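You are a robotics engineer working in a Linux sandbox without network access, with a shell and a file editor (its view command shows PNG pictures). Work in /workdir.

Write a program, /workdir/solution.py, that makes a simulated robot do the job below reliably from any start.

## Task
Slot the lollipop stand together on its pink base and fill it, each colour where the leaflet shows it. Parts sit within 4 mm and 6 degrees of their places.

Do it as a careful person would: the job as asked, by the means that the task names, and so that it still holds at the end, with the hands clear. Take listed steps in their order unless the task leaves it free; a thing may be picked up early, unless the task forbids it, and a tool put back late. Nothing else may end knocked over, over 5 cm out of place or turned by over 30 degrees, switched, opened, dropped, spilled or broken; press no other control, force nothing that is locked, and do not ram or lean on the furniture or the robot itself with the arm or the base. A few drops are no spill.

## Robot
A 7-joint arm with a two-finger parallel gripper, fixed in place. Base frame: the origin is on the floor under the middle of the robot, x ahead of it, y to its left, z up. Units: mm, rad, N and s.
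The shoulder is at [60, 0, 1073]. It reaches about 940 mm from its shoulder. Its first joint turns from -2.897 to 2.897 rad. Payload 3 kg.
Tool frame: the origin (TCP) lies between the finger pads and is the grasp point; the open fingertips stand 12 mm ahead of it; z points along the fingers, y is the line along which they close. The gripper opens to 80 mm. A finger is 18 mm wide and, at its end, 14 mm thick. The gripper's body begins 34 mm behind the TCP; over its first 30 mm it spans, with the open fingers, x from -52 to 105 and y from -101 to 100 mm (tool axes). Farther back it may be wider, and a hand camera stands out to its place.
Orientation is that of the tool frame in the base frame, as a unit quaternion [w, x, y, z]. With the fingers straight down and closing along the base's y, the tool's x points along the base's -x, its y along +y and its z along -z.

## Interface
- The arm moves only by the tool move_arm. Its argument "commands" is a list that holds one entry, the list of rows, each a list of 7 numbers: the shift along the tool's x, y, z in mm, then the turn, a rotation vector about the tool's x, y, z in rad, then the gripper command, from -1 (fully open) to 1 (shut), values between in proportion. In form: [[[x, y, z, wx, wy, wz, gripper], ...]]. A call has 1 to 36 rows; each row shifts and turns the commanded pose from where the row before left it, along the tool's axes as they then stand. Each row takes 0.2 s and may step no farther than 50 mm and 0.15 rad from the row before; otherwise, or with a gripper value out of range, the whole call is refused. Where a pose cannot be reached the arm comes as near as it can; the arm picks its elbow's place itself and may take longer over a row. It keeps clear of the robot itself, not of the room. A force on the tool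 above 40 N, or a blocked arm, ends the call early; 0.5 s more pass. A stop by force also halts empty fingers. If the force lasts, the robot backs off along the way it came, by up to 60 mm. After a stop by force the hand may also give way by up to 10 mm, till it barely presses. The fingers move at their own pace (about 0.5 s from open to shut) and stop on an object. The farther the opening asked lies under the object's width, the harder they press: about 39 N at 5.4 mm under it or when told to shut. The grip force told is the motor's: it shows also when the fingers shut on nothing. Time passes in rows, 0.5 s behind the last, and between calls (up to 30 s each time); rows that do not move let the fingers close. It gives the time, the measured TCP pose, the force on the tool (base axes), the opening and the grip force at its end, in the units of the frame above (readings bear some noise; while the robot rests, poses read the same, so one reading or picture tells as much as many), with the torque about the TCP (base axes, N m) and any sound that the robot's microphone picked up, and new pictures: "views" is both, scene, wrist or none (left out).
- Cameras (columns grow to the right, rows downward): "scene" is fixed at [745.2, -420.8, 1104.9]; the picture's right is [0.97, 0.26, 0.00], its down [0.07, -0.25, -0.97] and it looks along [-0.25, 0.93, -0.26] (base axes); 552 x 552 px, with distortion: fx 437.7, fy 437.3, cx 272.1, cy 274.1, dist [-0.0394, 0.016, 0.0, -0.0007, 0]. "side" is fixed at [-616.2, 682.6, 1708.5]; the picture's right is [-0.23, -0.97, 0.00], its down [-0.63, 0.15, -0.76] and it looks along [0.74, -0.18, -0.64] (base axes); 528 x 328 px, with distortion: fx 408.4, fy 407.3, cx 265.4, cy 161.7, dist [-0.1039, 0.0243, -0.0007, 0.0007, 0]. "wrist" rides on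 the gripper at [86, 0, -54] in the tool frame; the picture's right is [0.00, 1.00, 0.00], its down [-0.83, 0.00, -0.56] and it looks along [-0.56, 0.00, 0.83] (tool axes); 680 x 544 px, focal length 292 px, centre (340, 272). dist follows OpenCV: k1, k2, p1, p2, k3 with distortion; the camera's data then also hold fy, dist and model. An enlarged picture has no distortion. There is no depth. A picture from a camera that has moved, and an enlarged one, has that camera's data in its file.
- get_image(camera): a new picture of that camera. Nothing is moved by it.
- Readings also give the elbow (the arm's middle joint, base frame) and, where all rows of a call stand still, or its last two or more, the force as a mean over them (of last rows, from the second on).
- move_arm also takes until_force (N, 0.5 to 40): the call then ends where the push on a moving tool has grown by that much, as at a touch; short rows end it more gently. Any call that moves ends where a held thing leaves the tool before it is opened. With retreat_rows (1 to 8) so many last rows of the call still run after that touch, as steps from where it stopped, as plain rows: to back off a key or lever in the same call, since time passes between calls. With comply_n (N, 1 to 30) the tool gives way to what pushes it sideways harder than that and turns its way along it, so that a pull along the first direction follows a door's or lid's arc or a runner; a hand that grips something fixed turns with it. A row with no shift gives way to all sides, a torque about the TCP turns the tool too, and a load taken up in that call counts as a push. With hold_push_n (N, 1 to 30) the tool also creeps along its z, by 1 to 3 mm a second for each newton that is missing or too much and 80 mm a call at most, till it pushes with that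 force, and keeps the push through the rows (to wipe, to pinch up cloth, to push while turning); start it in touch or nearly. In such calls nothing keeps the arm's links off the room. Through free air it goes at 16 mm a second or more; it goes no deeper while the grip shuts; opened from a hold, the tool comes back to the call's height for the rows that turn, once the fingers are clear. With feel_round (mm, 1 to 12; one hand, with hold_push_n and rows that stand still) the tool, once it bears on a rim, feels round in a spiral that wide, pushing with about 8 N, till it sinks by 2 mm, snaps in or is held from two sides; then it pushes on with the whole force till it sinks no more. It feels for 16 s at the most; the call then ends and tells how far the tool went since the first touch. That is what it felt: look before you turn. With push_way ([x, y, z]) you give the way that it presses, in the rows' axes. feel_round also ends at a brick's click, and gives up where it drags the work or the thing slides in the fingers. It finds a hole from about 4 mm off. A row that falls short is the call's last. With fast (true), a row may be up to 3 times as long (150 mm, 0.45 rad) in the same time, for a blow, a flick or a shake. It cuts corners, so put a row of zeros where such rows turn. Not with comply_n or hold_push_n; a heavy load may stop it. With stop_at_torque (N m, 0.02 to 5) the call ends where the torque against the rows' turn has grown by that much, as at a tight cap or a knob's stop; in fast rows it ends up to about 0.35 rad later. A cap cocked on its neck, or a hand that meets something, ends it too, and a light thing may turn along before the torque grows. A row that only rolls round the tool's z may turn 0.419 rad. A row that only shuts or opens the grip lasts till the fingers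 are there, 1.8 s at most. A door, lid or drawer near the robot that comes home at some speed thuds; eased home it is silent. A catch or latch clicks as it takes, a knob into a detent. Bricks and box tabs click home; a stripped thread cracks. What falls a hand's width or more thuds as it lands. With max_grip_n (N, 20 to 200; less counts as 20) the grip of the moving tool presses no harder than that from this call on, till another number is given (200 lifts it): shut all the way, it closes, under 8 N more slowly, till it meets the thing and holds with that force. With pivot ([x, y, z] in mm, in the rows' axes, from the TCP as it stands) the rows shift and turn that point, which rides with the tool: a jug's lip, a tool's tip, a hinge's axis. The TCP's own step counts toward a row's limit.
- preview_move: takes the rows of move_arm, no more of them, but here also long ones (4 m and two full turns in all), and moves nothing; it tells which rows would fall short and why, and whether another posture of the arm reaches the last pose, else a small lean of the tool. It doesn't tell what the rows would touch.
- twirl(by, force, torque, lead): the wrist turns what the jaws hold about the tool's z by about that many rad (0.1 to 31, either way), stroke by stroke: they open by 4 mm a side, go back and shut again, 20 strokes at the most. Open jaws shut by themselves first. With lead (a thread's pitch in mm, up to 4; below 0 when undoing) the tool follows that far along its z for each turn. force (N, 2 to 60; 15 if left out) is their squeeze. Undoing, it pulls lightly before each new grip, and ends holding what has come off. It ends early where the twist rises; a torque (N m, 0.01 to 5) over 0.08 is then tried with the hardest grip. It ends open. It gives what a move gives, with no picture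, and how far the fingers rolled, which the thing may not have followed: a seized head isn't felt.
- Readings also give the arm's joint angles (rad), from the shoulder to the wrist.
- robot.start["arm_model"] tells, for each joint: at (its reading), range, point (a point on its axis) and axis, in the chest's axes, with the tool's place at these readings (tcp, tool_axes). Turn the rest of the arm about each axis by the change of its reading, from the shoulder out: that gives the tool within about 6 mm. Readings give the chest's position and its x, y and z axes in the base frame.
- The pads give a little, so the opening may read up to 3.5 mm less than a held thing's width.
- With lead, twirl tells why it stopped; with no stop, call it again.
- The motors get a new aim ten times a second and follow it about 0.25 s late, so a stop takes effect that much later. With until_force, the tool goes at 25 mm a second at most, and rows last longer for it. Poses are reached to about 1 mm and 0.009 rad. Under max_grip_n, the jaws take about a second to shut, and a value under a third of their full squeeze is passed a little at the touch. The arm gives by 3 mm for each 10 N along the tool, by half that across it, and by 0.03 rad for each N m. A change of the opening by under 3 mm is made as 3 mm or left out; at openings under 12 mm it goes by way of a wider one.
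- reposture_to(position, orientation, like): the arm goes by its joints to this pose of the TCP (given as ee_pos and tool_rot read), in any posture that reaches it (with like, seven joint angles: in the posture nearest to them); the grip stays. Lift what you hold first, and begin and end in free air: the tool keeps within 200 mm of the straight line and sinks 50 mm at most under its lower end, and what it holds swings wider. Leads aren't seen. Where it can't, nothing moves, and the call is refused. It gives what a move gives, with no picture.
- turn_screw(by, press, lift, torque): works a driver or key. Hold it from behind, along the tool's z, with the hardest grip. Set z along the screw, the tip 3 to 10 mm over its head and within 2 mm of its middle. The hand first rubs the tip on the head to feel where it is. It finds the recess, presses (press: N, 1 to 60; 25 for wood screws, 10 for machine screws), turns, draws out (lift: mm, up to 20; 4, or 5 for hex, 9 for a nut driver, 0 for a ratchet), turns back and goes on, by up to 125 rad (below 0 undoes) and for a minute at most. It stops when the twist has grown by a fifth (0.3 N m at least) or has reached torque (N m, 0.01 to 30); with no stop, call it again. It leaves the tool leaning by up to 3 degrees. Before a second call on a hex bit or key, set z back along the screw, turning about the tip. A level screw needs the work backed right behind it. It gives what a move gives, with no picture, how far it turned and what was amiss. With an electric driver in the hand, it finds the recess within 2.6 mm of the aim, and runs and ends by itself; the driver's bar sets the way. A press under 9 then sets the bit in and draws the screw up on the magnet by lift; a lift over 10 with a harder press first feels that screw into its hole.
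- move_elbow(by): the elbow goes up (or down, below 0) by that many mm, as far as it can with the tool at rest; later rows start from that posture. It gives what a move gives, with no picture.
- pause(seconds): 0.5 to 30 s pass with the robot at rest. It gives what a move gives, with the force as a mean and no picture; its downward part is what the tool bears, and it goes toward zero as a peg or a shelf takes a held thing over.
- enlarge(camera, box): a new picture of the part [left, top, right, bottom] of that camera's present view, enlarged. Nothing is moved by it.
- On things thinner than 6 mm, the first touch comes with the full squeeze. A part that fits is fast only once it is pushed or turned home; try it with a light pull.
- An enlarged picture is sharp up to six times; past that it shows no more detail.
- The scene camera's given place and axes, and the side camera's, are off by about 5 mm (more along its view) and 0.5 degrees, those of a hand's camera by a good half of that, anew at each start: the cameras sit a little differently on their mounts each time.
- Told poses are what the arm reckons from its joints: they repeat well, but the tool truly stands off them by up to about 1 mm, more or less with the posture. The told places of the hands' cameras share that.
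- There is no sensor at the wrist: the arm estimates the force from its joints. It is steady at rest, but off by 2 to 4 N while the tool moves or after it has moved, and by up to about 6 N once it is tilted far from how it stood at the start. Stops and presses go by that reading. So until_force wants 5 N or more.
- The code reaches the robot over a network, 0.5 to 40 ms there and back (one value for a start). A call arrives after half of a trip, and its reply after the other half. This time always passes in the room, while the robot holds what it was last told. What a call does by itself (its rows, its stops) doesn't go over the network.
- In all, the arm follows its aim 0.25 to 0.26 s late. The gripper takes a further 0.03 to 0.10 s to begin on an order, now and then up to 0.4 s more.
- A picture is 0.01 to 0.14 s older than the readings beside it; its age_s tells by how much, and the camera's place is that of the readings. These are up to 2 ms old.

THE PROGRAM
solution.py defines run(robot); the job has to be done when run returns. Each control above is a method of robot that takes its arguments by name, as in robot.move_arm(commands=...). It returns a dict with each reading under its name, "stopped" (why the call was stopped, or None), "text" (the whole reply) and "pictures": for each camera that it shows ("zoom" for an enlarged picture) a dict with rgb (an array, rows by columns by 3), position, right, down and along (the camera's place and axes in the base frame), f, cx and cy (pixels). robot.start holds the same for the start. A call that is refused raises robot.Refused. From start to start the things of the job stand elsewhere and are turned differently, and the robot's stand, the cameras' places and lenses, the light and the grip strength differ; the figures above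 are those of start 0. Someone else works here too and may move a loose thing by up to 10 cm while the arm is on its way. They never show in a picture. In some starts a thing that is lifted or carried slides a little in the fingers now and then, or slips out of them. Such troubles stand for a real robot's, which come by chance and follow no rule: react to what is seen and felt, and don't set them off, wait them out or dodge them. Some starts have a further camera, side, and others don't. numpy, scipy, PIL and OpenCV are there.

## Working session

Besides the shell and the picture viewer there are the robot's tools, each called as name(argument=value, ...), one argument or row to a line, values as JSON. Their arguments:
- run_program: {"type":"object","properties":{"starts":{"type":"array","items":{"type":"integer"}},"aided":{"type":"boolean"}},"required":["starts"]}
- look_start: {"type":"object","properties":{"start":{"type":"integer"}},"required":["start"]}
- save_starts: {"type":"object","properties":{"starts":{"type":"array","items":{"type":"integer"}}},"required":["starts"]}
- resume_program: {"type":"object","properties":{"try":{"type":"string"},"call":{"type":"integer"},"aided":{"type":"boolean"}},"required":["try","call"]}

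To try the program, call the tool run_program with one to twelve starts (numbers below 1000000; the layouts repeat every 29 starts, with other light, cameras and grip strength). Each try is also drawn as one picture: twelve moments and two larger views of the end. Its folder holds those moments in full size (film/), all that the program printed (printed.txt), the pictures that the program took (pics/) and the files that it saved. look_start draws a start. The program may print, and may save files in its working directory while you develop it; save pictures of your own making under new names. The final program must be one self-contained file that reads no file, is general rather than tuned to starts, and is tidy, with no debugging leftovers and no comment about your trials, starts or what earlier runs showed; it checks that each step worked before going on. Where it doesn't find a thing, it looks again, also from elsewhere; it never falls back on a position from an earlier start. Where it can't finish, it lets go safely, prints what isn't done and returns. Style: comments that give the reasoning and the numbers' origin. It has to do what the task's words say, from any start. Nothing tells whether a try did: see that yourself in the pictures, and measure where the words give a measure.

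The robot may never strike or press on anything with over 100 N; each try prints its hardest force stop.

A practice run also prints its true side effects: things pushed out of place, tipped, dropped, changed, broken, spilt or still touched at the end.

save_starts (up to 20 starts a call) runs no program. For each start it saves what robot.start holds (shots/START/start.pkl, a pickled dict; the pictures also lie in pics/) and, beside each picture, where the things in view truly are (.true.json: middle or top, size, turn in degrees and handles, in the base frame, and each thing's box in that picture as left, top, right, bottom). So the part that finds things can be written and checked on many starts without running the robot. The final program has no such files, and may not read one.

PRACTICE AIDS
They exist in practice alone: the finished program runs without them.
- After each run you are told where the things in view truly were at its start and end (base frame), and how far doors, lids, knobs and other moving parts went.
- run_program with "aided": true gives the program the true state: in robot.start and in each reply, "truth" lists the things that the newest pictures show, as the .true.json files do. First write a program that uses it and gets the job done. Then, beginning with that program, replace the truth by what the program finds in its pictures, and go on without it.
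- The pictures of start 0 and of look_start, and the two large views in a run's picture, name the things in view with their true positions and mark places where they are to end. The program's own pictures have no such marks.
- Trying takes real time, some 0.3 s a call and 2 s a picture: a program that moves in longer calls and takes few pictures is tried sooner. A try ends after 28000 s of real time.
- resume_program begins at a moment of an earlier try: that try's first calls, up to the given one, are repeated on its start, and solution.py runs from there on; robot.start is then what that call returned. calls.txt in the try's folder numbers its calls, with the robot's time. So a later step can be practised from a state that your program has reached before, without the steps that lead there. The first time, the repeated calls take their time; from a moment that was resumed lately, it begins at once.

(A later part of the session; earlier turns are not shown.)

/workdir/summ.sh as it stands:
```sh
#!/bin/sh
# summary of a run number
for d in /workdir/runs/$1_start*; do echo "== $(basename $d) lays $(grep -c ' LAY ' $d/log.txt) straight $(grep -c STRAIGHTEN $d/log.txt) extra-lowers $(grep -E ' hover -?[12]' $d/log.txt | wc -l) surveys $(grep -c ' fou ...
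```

run_program(
  starts=[28,11,16,22,30,41,48,35,38,43,46,52],
  aided=true,
)

```text
start 28: the program ran to its end; ended at 2284 s after 1078 calls; force stops 0; side effects: none; picture: runs/032_start28/film.png
truly, at the start (base frame, mm): stand base middle [524.0, 568.0, 752.0], turned -137.0 degrees; stepped side middle [323.0, 743.0, 833.0], turned -22.0 degrees; stepped side middle [414.0, 753.0, 833.0], turned 158.0 degrees; drilled rail middle [223.0, 633.0, 751.0], turned 126.0 degrees; drilled rail middle [352.0, 371.0, 751.0], turned -45.0 degrees; header card middle [344.0, 687.0, 792.0], turned -22.0 degrees; red lollipop middle [666.0, 141.0, 748.0], turned 109.0 degrees; yellow lollipop middle [545.0, 399.0, 748.0], turned -62.0 degrees; green lollipop middle [537.0, 279.0, 748.0], turned 4.0 degrees; green lollipop middle [772.0, 235.0, 748.0], turned -39.0 degrees; red lollipop middle [498.0, 259.0, 748.0], turned -65.0 degrees; yellow lollipop middle [556.0, 236.0, 748.0], turned -61.0 degrees; panel holder middle [360.0, 728.0, 753.0], turned -22.0 degrees
truly, at the end (base frame, mm): stand base middle [524.0, 568.0, 752.0], turned -137.0 degrees; stepped side middle [457.0, 505.0, 837.0], turned 134.0 degrees; stepped side middle [591.0, 632.0, 837.0], turned 134.0 degrees; drilled rail middle [519.0, 573.0, 841.0], turned 43.0 degrees; drilled rail middle [552.0, 539.0, 796.0], turned -137.0 degrees; header card middle [491.0, 603.0, 934.0], turned -137.0 degrees; red lollipop middle [510.0, 502.0, 836.0], turned -134.0 degrees; yellow lollipop middle [550.0, 541.0, 836.0], turned -151.0 degrees; green lollipop middle [446.0, 321.0, 748.0], turned -27.0 degrees; green lollipop middle [476.0, 537.0, 881.0], turned -155.0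 degrees; red lollipop middle [517.0, 575.0, 881.0], turned -130.0 degrees; yellow lollipop middle [558.0, 614.0, 881.0], turned 148.0 degrees; drilled block middle [643.0, 290.0, 754.0], turned -45.0 degrees; panel holder middle [360.0, 727.0, 753.0], turned -22.0 degrees; leaflet middle [864.0, 406.0, 873.0], turned -36.0 degrees
Trying again: the green lollipop is not where it was
Trying again: the green lollipop is not where it was
Trying again: the green lollipop has slipped out
Not finished: the same step keeps failing. Not in place: green lollipop in the front rail.
t 2284.2 calls 1078 pics 366 cpu 1113

start 11: the program ran to its end; ended at 854 s after 580 calls; force stops 0; side effects: none; picture: runs/032_start11/film.png
truly, at the start (base frame, mm): stand base middle [452.0, 467.0, 752.0], turned -45.0 degrees; stepped side middle [210.0, 729.0, 833.0], turned -15.0 degrees; stepped side middle [298.0, 751.0, 833.0], turned 165.0 degrees; drilled rail middle [70.0, 654.0, 751.0], turned 147.0 degrees; drilled rail middle [304.0, 406.0, 751.0], turned -45.0 degrees; header card middle [237.0, 676.0, 792.0], turned -15.0 degrees; red lollipop middle [572.0, 110.0, 748.0], turned 150.0 degrees; yellow lollipop middle [397.0, 202.0, 745.0], turned 147.0 degrees; green lollipop middle [516.0, 611.0, 748.0], turned 152.0 degrees; green lollipop middle [756.0, 192.0, 748.0], turned 74.0 degrees; red lollipop middle [716.0, 326.0, 748.0], turned -136.0 degrees; yellow lollipop middle [638.0, 422.0, 748.0], turned 81.0 degrees; panel holder middle [248.0, 719.0, 753.0], turned -15.0 degrees
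truly, at the end (base frame, mm): stand base middle [452.0, 467.0, 752.0], turned -45.0 degrees; stepped side middle [388.0, 532.0, 837.0], turned 45.0 degrees; stepped side middle [518.0, 402.0, 837.0], turned 45.0 degrees; drilled rail middle [457.0, 472.0, 841.0], turned -45.0 degrees; drilled rail middle [423.0, 438.0, 796.0], turned -45.0 degrees; header card middle [487.0, 501.0, 934.0], turned -45.0 degrees; red lollipop middle [386.0, 479.0, 836.0], turned 114.0 degrees; yellow lollipop middle [425.0, 440.0, 836.0], turned -171.0 degrees; green lollipop middle [420.0, 514.0, 881.0], turned 111.0 degrees; green lollipop middle [464.0, 400.0, 836.0], turned -169.0 degrees; red lollipop middle [460.0, 474.0, 881.0], turned 136.0 degrees; yellow lollipop middle [499.0, 435.0, 881.0], turned 146.0 degrees; drilled block middle [608.0, 255.0, 754.0], turned -45.0 degrees
Trying again: the back rail does not sit right
t 854.3 calls 580 pics 187 cpu 112

start 16: the program ran to its end; ended at 776 s after 497 calls; force stops 0; side effects: none; picture: runs/032_start16/film.png
truly, at the start (base frame, mm): stand base middle [436.0, 566.0, 752.0], turned 44.0 degrees; stepped side middle [204.0, 715.0, 833.0], turned -11.0 degrees; stepped side middle [291.0, 742.0, 833.0], turned 169.0 degrees; drilled rail middle [86.0, 620.0, 751.0], turned -49.0 degrees; drilled rail middle [306.0, 355.0, 751.0], turned -44.0 degrees; header card middle [235.0, 664.0, 792.0], turned -11.0 degrees; red lollipop middle [540.0, 401.0, 748.0], turned -58.0 degrees; yellow lollipop middle [650.0, 184.0, 748.0], turned 145.0 degrees; green lollipop middle [445.0, 283.0, 748.0], turned -137.0 degrees; green lollipop middle [435.0, 220.0, 748.0], turned -122.0 degrees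; red lollipop middle [551.0, 142.0, 748.0], turned 174.0 degrees; yellow lollipop middle [719.0, 190.0, 748.0], turned 90.0 degrees
truly, at the end (base frame, mm): stand base middle [436.0, 566.0, 752.0], turned 44.0 degrees; stepped side middle [369.0, 503.0, 837.0], turned 134.0 degrees; stepped side middle [502.0, 630.0, 837.0], turned 134.0 degrees; drilled rail middle [431.0, 571.0, 841.0], turned -136.0 degrees; drilled rail middle [465.0, 536.0, 796.0], turned -136.0 degrees; header card middle [402.0, 601.0, 934.0], turned -136.0 degrees; red lollipop middle [429.0, 574.0, 881.0], turned -145.0 degrees; yellow lollipop middle [470.0, 612.0, 881.0], turned -36.0 degrees; green lollipop middle [389.0, 535.0, 881.0], turned -159.0 degrees; green lollipop middle [435.0, 220.0, 748.0], turned -122.0 degrees; red lollipop middle [587.0, 196.0, 774.0], turned -84.0 degrees; yellow lollipop middle [745.0, 153.0, 748.0], turned 0.0 degrees; drilled block middle [577.0, 280.0, 754.0], turned -46.0 degrees; leaflet middle [810.0, 382.0, 873.0], turned -46.0 degrees
Trying again: there is no clear way
Trying again: there is no clear way
Trying again: there is no clear way
Trying again: there is no clear way
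Trying again: the red lollipop is not where it was
Trying again: the red lollipop has slipped out
Trying again: the red lollipop is not where it was
Not finished: the red lollipop cannot be reached. Not in place: red lollipop in the front rail, yellow lollipop in the front rail, green lollipop in the front rail.
t 776.1 calls 497 pics 146 cpu 92

start 22: the program ran to its end; ended at 612 s after 420 calls; force stops 0; side effects: none; picture: runs/032_start22/film.png
truly, at the start (base frame, mm): stand base middle [470.0, 387.0, 752.0], turned -43.0 degrees; stepped side middle [292.0, 638.0, 833.0], turned -49.0 degrees; stepped side middle [378.0, 607.0, 833.0], turned 131.0 degrees; drilled rail middle [176.0, 516.0, 751.0], turned 119.0 degrees; drilled rail middle [338.0, 276.0, 751.0], turned 147.0 degrees; header card middle [286.0, 579.0, 792.0], turned -49.0 degrees; red lollipop middle [735.0, 88.0, 748.0], turned -30.0 degrees; yellow lollipop middle [610.0, 52.0, 748.0], turned 91.0 degrees; green lollipop middle [477.0, 163.0, 748.0], turned -28.0 degrees; green lollipop middle [701.0, 129.0, 748.0], turned -33.0 degrees; red lollipop middle [740.0, 193.0, 749.0], turned 135.0 degrees; yellow lollipop middle [662.0, 286.0, 748.0], turned -122.0 degrees; panel holder middle [319.0, 608.0, 753.0], turned -49.0 degrees
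truly, at the end (base frame, mm): stand base middle [470.0, 387.0, 752.0], turned -43.0 degrees; stepped side middle [403.0, 450.0, 837.0], turned 47.0 degrees; stepped side middle [538.0, 325.0, 837.0], turned 47.0 degrees; drilled rail middle [475.0, 392.0, 841.0], turned -43.0 degrees; drilled rail middle [442.0, 358.0, 796.0], turned -43.0 degrees; header card middle [504.0, 423.0, 934.0], turned 137.0 degrees; red lollipop middle [403.0, 398.0, 836.0], turned 138.0 degrees; yellow lollipop middle [444.0, 360.0, 836.0], turned 170.0 degrees; green lollipop middle [439.0, 431.0, 881.0], turned 145.0 degrees; green lollipop middle [701.0, 129.0, 748.0], turned -33.0 degrees; red lollipop middle [477.0, 395.0, 881.0], turned 179.0 degrees; yellow lollipop middle [517.0, 358.0, 881.0], turned 151.0 degrees; drilled block middle [608.0, 184.0, 754.0], turned -45.0 degrees; panel holder middle [319.0, 608.0, 753.0], turned -49.0 degrees; leaflet middle [852.0, 386.0, 873.0], turned -54.0 degrees
Not finished: the green lollipop cannot be reached. Not in place: green lollipop in the front rail.
t 612.3 calls 420 pics 136 cpu 68

start 30: the program ran to its end; ended at 735 s after 485 calls; force stops 0; side effects: none; picture: runs/032_start30/film.png
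truly, at the start (base frame, mm): stand base middle [284.0, 536.0, 752.0], turned -48.0 degrees; stepped side middle [91.0, 779.0, 833.0], turned -11.0 degrees; stepped side middle [178.0, 808.0, 833.0], turned 169.0 degrees; drilled rail middle [-17.0, 590.0, 751.0], turned 132.0 degrees; drilled rail middle [272.0, 247.0, 751.0], turned -58.0 degrees; header card middle [122.0, 729.0, 792.0], turned -11.0 degrees; red lollipop middle [612.0, 357.0, 748.0], turned 59.0 degrees; yellow lollipop middle [77.0, 490.0, 748.0], turned 35.0 degrees; green lollipop middle [497.0, 340.0, 748.0], turned -172.0 degrees; green lollipop middle [213.0, 435.0, 748.0], turned -132.0 degrees; red lollipop middle [505.0, 452.0, 748.0], turned 58.0 degrees; yellow lollipop middle [445.0, 149.0, 748.0], turned -84.0 degrees; drilled block middle [396.0, 325.0, 754.0], turned -45.0 degrees
truly, at the end (base frame, mm): stand base middle [284.0, 536.0, 752.0], turned -48.0 degrees; stepped side middle [222.0, 605.0, 837.0], turned 42.0 degrees; stepped side middle [346.0, 469.0, 837.0], turned 42.0 degrees; drilled rail middle [253.0, 509.0, 796.0], turned 132.0 degrees; drilled rail middle [289.0, 541.0, 841.0], turned -48.0 degrees; header card middle [319.0, 569.0, 934.0], turned -48.0 degrees; red lollipop middle [293.0, 541.0, 881.0], turned 132.0 degrees; yellow lollipop middle [330.0, 501.0, 881.0], turned -113.0 degrees; green lollipop middle [292.0, 470.0, 836.0], turned -147.0 degrees; green lollipop middle [256.0, 583.0, 881.0], turned 120.0 degrees; red lollipop middle [217.0, 554.0, 836.0], turned 58.0 degrees; yellow lollipop middle [256.0, 511.0, 836.0], turned 109.0 degrees; drilled block middle [396.0, 325.0, 754.0], turned -45.0 degrees; leaflet middle [623.0, 606.0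, 873.0], turned -48.0 degrees
Trying again: the green lollipop has slipped out
t 735.4 calls 485 pics 151 cpu 80

start 41: the program ran to its end; ended at 872 s after 586 calls; force stops 0; side effects: none; picture: runs/032_start41/film.png
truly, at the start (base frame, mm): stand base middle [561.0, 348.0, 752.0], turned -44.0 degrees; stepped side middle [345.0, 618.0, 833.0], turned -18.0 degrees; stepped side middle [435.0, 635.0, 833.0], turned 162.0 degrees; drilled rail middle [301.0, 446.0, 751.0], turned -64.0 degrees; drilled rail middle [593.0, 70.0, 751.0], turned 137.0 degrees; header card middle [370.0, 564.0, 792.0], turned -18.0 degrees; red lollipop middle [730.0, 229.0, 748.0], turned -152.0 degrees; yellow lollipop middle [850.0, -5.0, 748.0], turned -69.0 degrees; green lollipop middle [612.0, 150.0, 748.0], turned 12.0 degrees; green lollipop middle [807.0, 240.0, 748.0], turned 40.0 degrees; red lollipop middle [517.0, 194.0, 748.0], turned 64.0 degrees; yellow lollipop middle [900.0, 135.0, 748.0], turned -64.0 degrees; panel holder middle [383.0, 606.0, 753.0], turned -18.0 degrees; drilled block middle [714.0, 149.0, 754.0], turned -45.0 degrees
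truly, at the end (base frame, mm): stand base middle [561.0, 348.0, 752.0], turned -44.0 degrees; stepped side middle [495.0, 412.0, 837.0], turned 46.0 degrees; stepped side middle [628.0, 285.0, 837.0], turned 46.0 degrees; drilled rail middle [532.0, 319.0, 796.0], turned 136.0 degrees; drilled rail middle [566.0, 353.0, 841.0], turned -44.0 degrees; header card middle [595.0, 383.0, 934.0], turned 136.0 degrees; red lollipop middle [567.0, 356.0, 881.0], turned 120.0 degrees; yellow lollipop middle [607.0, 318.0, 881.0], turned 144.0 degrees; green lollipop middle [528.0, 393.0, 881.0], turned 63.0 degrees; green lollipop middle [577.0, 280.0, 836.0], turned -14.0 degrees; red lollipop middle [494.0, 359.0, 836.0], turned 167.0 degrees; yellow lollipop middle [533.0, 323.0, 836.0], turned 153.0 degrees; drilled block middle [716.0, 141.0, 754.0], turned -46.0 degrees
Trying again: the green lollipop has slipped out
Trying again: the green lollipop is not where it was
Trying again: the green lollipop has slipped out
t 871.5 calls 586 pics 190 cpu 102

start 48: the program ran to its end; ended at 786 s after 518 calls; force stops 0; side effects: none; picture: runs/032_start48/film.png
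truly, at the start (base frame, mm): stand base middle [434.0, 452.0, 752.0], turned -47.0 degrees; stepped side middle [257.0, 745.0, 833.0], turned -62.0 degrees; stepped side middle [333.0, 695.0, 833.0], turned 118.0 degrees; drilled rail middle [180.0, 573.0, 751.0], turned 114.0 degrees; drilled rail middle [388.0, 316.0, 751.0], turned 137.0 degrees; header card middle [236.0, 690.0, 792.0], turned -62.0 degrees; red lollipop middle [519.0, 131.0, 748.0], turned 33.0 degrees; yellow lollipop middle [750.0, 111.0, 748.0], turned -45.0 degrees; green lollipop middle [326.0, 291.0, 748.0], turned -144.0 degrees; green lollipop middle [717.0, 375.0, 748.0], turned -74.0 degrees; red lollipop middle [518.0, 338.0, 749.0], turned 153.0 degrees; yellow lollipop middle [545.0, 188.0, 748.0], turned -156.0 degrees; panel holder middle [275.0, 710.0, 753.0], turned -62.0 degrees
truly, at the end (base frame, mm): stand base middle [434.0, 453.0, 752.0], turned -47.0 degrees; stepped side middle [371.0, 521.0, 837.0], turned 43.0 degrees; stepped side middle [497.0, 386.0, 837.0], turned 43.0 degrees; drilled rail middle [439.0, 458.0, 841.0], turned 133.0 degrees; drilled rail middle [404.0, 425.0, 796.0], turned -47.0 degrees; header card middle [470.0, 486.0, 934.0], turned -47.0 degrees; red lollipop middle [439.0, 463.0, 881.0], turned 146.0 degrees; yellow lollipop middle [478.0, 422.0, 881.0], turned 150.0 degrees; green lollipop middle [404.0, 500.0, 881.0], turned 112.0 degrees; green lollipop middle [443.0, 388.0, 836.0], turned -178.0 degrees; red lollipop middle [368.0, 468.0, 836.0], turned -72.0 degrees; yellow lollipop middle [406.0, 428.0, 836.0], turned 150.0 degrees; drilled block middle [609.0, 254.0, 754.0], turned -45.0 degrees; leaflet middle [806.0,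 549.0, 873.0], turned -38.0 degrees
Trying again: the fingers missed the red lollipop
Trying again: the side is not where it was
t 785.9 calls 518 pics 161 cpu 82

start 35: the program ran to its end; ended at 744 s after 510 calls; force stops 0; side effects: none; picture: runs/032_start35/film.png
truly, at the start (base frame, mm): stand base middle [524.0, 497.0, 752.0], turned -38.0 degrees; stepped side middle [296.0, 711.0, 833.0], turned -20.0 degrees; stepped side middle [387.0, 724.0, 833.0], turned 160.0 degrees; drilled rail middle [193.0, 584.0, 751.0], turned 143.0 degrees; drilled rail middle [396.0, 430.0, 751.0], turned -48.0 degrees; header card middle [319.0, 656.0, 792.0], turned -20.0 degrees; red lollipop middle [680.0, 360.0, 748.0], turned -161.0 degrees; yellow lollipop middle [419.0, 290.0, 748.0], turned -61.0 degrees; green lollipop middle [575.0, 152.0, 748.0], turned -144.0 degrees; green lollipop middle [692.0, 70.0, 748.0], turned 128.0 degrees; red lollipop middle [538.0, 261.0, 748.0], turned -77.0 degrees; yellow lollipop middle [762.0, 422.0, 748.0], turned -123.0 degrees
truly, at the end (base frame, mm): stand base middle [524.0, 497.0, 752.0], turned -38.0 degrees; stepped side middle [452.0, 554.0, 837.0], turned 52.0 degrees; stepped side middle [597.0, 441.0, 837.0], turned 52.0 degrees; drilled rail middle [528.0, 503.0, 841.0], turned 142.0 degrees; drilled rail middle [499.0, 464.0, 796.0], turned 142.0 degrees; header card middle [554.0, 535.0, 934.0], turned 142.0 degrees; red lollipop middle [457.0, 501.0, 836.0], turned 152.0 degrees; yellow lollipop middle [575.0, 470.0, 881.0], turned 108.0 degrees; green lollipop middle [487.0, 540.0, 881.0], turned 158.0 degrees; green lollipop middle [545.0, 432.0, 836.0], turned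 -153.0 degrees; red lollipop middle [531.0, 505.0, 881.0], turned 127.0 degrees; yellow lollipop middle [501.0, 467.0, 836.0], turned -177.0 degrees; leaflet middle [838.0, 536.0, 873.0], turned -46.0 degrees; drilled block middle [679.0, 255.0, 754.0], turned -45.0 degrees
Trying again: the rail is not seen in the hand
t 744.4 calls 510 pics 162 cpu 82

start 38: the program ran to its end; ended at 874 s after 540 calls; force stops 0; side effects: none; picture: runs/032_start38/film.png
truly, at the start (base frame, mm): stand base middle [508.0, 601.0, 752.0], turned 52.0 degrees; stepped side middle [215.0, 724.0, 833.0], turned -13.0 degrees; stepped side middle [303.0, 749.0, 833.0], turned 167.0 degrees; drilled rail middle [146.0, 552.0, 751.0], turned 154.0 degrees; drilled rail middle [419.0, 414.0, 751.0], turned -25.0 degrees; header card middle [244.0, 672.0, 792.0], turned -13.0 degrees; red lollipop middle [714.0, 289.0, 748.0], turned -160.0 degrees; yellow lollipop middle [805.0, 173.0, 748.0], turned -124.0 degrees; green lollipop middle [483.0, 236.0, 748.0], turned 40.0 degrees; green lollipop middle [553.0, 428.0, 748.0], turned 28.0 degrees; red lollipop middle [620.0, 354.0, 748.0], turned 68.0 degrees; yellow lollipop middle [604.0, 99.0, 748.0], turned -80.0 degrees; panel holder middle [254.0, 715.0, 753.0], turned -13.0 degrees
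truly, at the end (base frame, mm): stand base middle [508.0, 601.0, 752.0], turned 52.0 degrees; stepped side middle [450.0, 529.0, 837.0], turned 142.0 degrees; stepped side middle [564.0, 674.0, 837.0], turned 142.0 degrees; drilled rail middle [540.0, 575.0, 796.0], turned 52.0 degrees; drilled rail middle [502.0, 606.0, 841.0], turned 52.0 degrees; header card middle [470.0, 631.0, 934.0], turned 52.0 degrees; red lollipop middle [498.0, 605.0, 881.0], turned -152.0 degrees; yellow lollipop middle [538.0, 578.0, 836.0], turned 173.0 degrees; green lollipop middle [464.0, 562.0, 881.0], turned -174.0 degrees; green lollipop middle [572.0, 621.0, 836.0], turned -123.0 degrees; red lollipop middle [502.0, 532.0, 836.0], turned 165.0 degrees; yellow lollipop middle [534.0, 651.0, 881.0], turned -143.0 degrees; leaflet middle [861.0, 383.0, 873.0], turned -39.0 degrees
Trying again: the card has slid in the fingers
t 873.7 calls 540 pics 175 cpu 166

start 43: the program ran to its end; ended at 902 s after 600 calls; force stops 0; side effects: none; picture: runs/032_start43/film.png
truly, at the start (base frame, mm): stand base middle [482.0, 356.0, 752.0], turned -41.0 degrees; stepped side middle [267.0, 599.0, 833.0], turned -58.0 degrees; stepped side middle [346.0, 555.0, 833.0], turned 122.0 degrees; drilled rail middle [204.0, 459.0, 751.0], turned 142.0 degrees; drilled rail middle [364.0, 220.0, 751.0], turned -53.0 degrees; header card middle [250.0, 542.0, 792.0], turned -58.0 degrees; red lollipop middle [810.0, 112.0, 748.0], turned 101.0 degrees; yellow lollipop middle [682.0, 302.0, 748.0], turned -30.0 degrees; green lollipop middle [535.0, 53.0, 748.0], turned 176.0 degrees; green lollipop middle [610.0, 56.0, 748.0], turned -140.0 degrees; red lollipop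 middle [757.0, 211.0, 748.0], turned 133.0 degrees; yellow lollipop middle [494.0, 146.0, 748.0], turned -42.0 degrees; drilled block middle [643.0, 148.0, 754.0], turned -45.0 degrees
truly, at the end (base frame, mm): stand base middle [482.0, 357.0, 752.0], turned -41.0 degrees; stepped side middle [413.0, 417.0, 837.0], turned 49.0 degrees; stepped side middle [552.0, 297.0, 837.0], turned 49.0 degrees; drilled rail middle [455.0, 324.0, 796.0], turned -41.0 degrees; drilled rail middle [487.0, 362.0, 841.0], turned 139.0 degrees; header card middle [514.0, 393.0, 934.0], turned 139.0 degrees; red lollipop middle [485.0, 359.0, 881.0], turned 138.0 degrees; yellow lollipop middle [455.0, 329.0, 836.0], turned 155.0 degrees; green lollipop middle [499.0, 290.0, 836.0], turned 156.0 degrees; green lollipop middle [441.0, 397.0, 881.0], turned 152.0 degrees; red lollipop middle [415.0, 363.0, 836.0], turned 171.0 degrees; yellow lollipop middle [528.0, 322.0, 881.0], turned 131.0 degrees; drilled block middle [643.0, 148.0, 754.0], turned -45.0 degrees
Trying again: there is no clear way
t 901.6 calls 600 pics 178 cpu 101

start 46: the program ran to its end; ended at 820 s after 559 calls; force stops 0; side effects: none; picture: runs/032_start46/film.png
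truly, at the start (base frame, mm): stand base middle [485.0, 461.0, 752.0], turned -43.0 degrees; stepped side middle [297.0, 739.0, 833.0], turned -69.0 degrees; stepped side middle [366.0, 680.0, 833.0], turned 111.0 degrees; drilled rail middle [152.0, 553.0, 751.0], turned -58.0 degrees; drilled rail middle [439.0, 277.0, 751.0], turned 133.0 degrees; header card middle [270.0, 687.0, 792.0], turned -69.0 degrees; red lollipop middle [600.0, 76.0, 748.0], turned 48.0 degrees; yellow lollipop middle [734.0, 288.0, 748.0], turned 118.0 degrees; green lollipop middle [571.0, 176.0, 748.0], turned -130.0 degrees; green lollipop middle [831.0, 211.0, 748.0], turned 10.0 degrees; red lollipop middle [760.0, 157.0, 748.0], turned 13.0 degrees; yellow lollipop middle [663.0, 360.0, 748.0], turned 89.0 degrees
truly, at the end (base frame, mm): stand base middle [485.0, 461.0, 752.0], turned -43.0 degrees; stepped side middle [418.0, 524.0, 837.0], turned 47.0 degrees; stepped side middle [553.0, 399.0, 837.0], turned 47.0 degrees; drilled rail middle [489.0, 467.0, 841.0], turned 137.0 degrees; drilled rail middle [457.0, 432.0, 796.0], turned -43.0 degrees; header card middle [518.0, 497.0, 934.0], turned 137.0 degrees; red lollipop middle [493.0, 468.0, 881.0], turned 140.0 degrees; yellow lollipop middle [533.0, 430.0, 881.0], turned 178.0 degrees; green lollipop middle [452.0, 506.0, 881.0], turned 166.0 degrees; green lollipop middle [499.0, 396.0, 836.0], turned 164.0 degrees; red lollipop middle [417.0, 473.0, 836.0], turned 151.0 degrees; yellow lollipop middle [458.0, 435.0, 836.0], turned 152.0 degrees; drilled block middle [646.0, 223.0, 754.0], turned -44.0 degrees; leaflet middle [846.0, 474.0, 873.0], turned -52.0 degrees
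Trying again: something is in the way to the green lollipop
Trying again: the green lollipop is not where it was
t 819.7 calls 559 pics 173 cpu 87

start 52: the program ran to its end; ended at 818 s after 550 calls; force stops 0; side effects: none; picture: runs/032_start52/film.png
truly, at the start (base frame, mm): stand base middle [466.0, 508.0, 752.0], turned 135.0 degrees; stepped side middle [245.0, 720.0, 833.0], turned -72.0 degrees; stepped side middle [311.0, 657.0, 833.0], turned 108.0 degrees; drilled rail middle [152.0, 557.0, 751.0], turned -37.0 degrees; drilled rail middle [408.0, 265.0, 751.0], turned 133.0 degrees; header card middle [215.0, 668.0, 792.0], turned -72.0 degrees; red lollipop middle [701.0, 330.0, 748.0], turned -92.0 degrees; yellow lollipop middle [679.0, 156.0, 748.0], turned 118.0 degrees; green lollipop middle [740.0, 292.0, 748.0], turned -98.0 degrees; green lollipop middle [790.0, 187.0, 748.0], turned 176.0 degrees; red lollipop middle [661.0, 88.0, 748.0], turned -73.0 degrees; yellow lollipop middle [667.0, 244.0, 793.0], turned -45.0 degrees; panel holder middle [257.0, 682.0, 753.0], turned -72.0 degrees
truly, at the end (base frame, mm): stand base middle [466.0, 508.0, 752.0], turned 135.0 degrees; stepped side middle [401.0, 573.0, 837.0], turned 45.0 degrees; stepped side middle [531.0, 443.0, 837.0], turned 45.0 degrees; drilled rail middle [471.0, 513.0, 841.0], turned 135.0 degrees; drilled rail middle [437.0, 479.0, 796.0], turned 135.0 degrees; header card middle [500.0, 542.0, 934.0], turned -45.0 degrees; red lollipop middle [473.0, 515.0, 881.0], turned 152.0 degrees; yellow lollipop middle [439.0, 481.0, 836.0], turned 179.0 degrees; green lollipop middle [478.0, 442.0, 836.0], turned 167.0 degrees; green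 lollipop middle [431.0, 548.0, 881.0], turned 140.0 degrees; red lollipop middle [399.0, 521.0, 836.0], turned 138.0 degrees; yellow lollipop middle [512.0, 476.0, 881.0], turned -15.0 degrees; drilled block middle [601.0, 268.0, 754.0], turned -45.0 degrees; leaflet middle [820.0, 466.0, 873.0], turned -53.0 degrees
Trying again: the green lollipop has slipped out
t 817.9 calls 550 pics 173 cpu 102
```

```bash
cd /workdir && ./summ.sh 032 | cut -c1-260 | head -120; wc -l src/*
```

```text
== 032_start11 lays 4 straight 0 extra-lowers 4 surveys 2  [ste 0, ste 0, dri 0, dri 0, hea 0, red 5, yel 5, gre 5, gre 5, red 5, yel 5,]
== 032_start16 lays 5 straight 1 extra-lowers 0 surveys 6  [ste 0, ste 0, dri 0, dri 0, hea 0, red 5, yel 5, gre 5,]
== 032_start22 lays 4 straight 0 extra-lowers 0 surveys 1  [ste 0, ste 0, dri 0, dri 0, hea 0, red 5, yel 5, gre 7, red 5, yel 5,]
== 032_start28 lays 32 straight 1 extra-lowers 0 surveys 4  [ste 0, ste 0, dri 0, dri 0, hea 0, red 5, yel 5, gre 82, gre 5, red 5, yel 5,]
== 032_start30 lays 2 straight 1 extra-lowers 0 surveys 2  [ste 0, ste 0, dri 0, dri 0, hea 0, red 6, yel 5, gre 5, gre 7, red 6, yel 5,]
== 032_start35 lays 2 straight 1 extra-lowers 0 surveys 2  [ste 0, ste 0, dri 0, dri 0, hea 0, red 5, yel 5, gre 5, gre 5, red 5, yel 5,]
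== 032_start38 lays 4 straight 1 extra-lowers 0 surveys 2  [ste 0, ste 0, dri 0, dri 0, hea 0, red 6, yel 5, gre 5, gre 5, red 6, yel 5,]
== 032_start41 lays 4 straight 1 extra-lowers 2 surveys 4  [ste 0, ste 0, dri 0, dri 0, hea 0, red 5, yel 5, gre 5, gre 6, red 5, yel 6,]
== 032_start43 lays 5 straight 0 extra-lowers 0 surveys 2  [ste 0, ste 0, dri 0, dri 0, hea 0, red 5, yel 7, gre 5, gre 5, red 5, yel 5,]
== 032_start46 lays 4 straight 1 extra-lowers 0 surveys 3  [ste 0, ste 0, dri 0, dri 0, hea 0, red 5, yel 5, gre 5, gre 4, red 5, yel 5,]
== 032_start48 lays 3 straight 0 extra-lowers 0 surveys 3  [ste 0, ste 0, dri 0, dri 0, hea 0, red 7, yel 7, gre 5, gre 5, red 5, yel 5,]
== 032_start52 lays 3 straight 1 extra-lowers 0 surveys 6  [ste 0, ste 0, dri 0, dri 0, hea 0, red 5, yel 5, gre 5, gre 7, red 5, yel 5,]
  133 src/a_geometry.py
  144 src/b_kinematics.py
  187 src/c_shapes.py
  206 src/d_vision.py
  243 src/e_finding.py
   97 src/f_arm.py
  248 src/g_planning.py
  106 src/h_stand.py
  447 src/i_job.py
 1811 total
```

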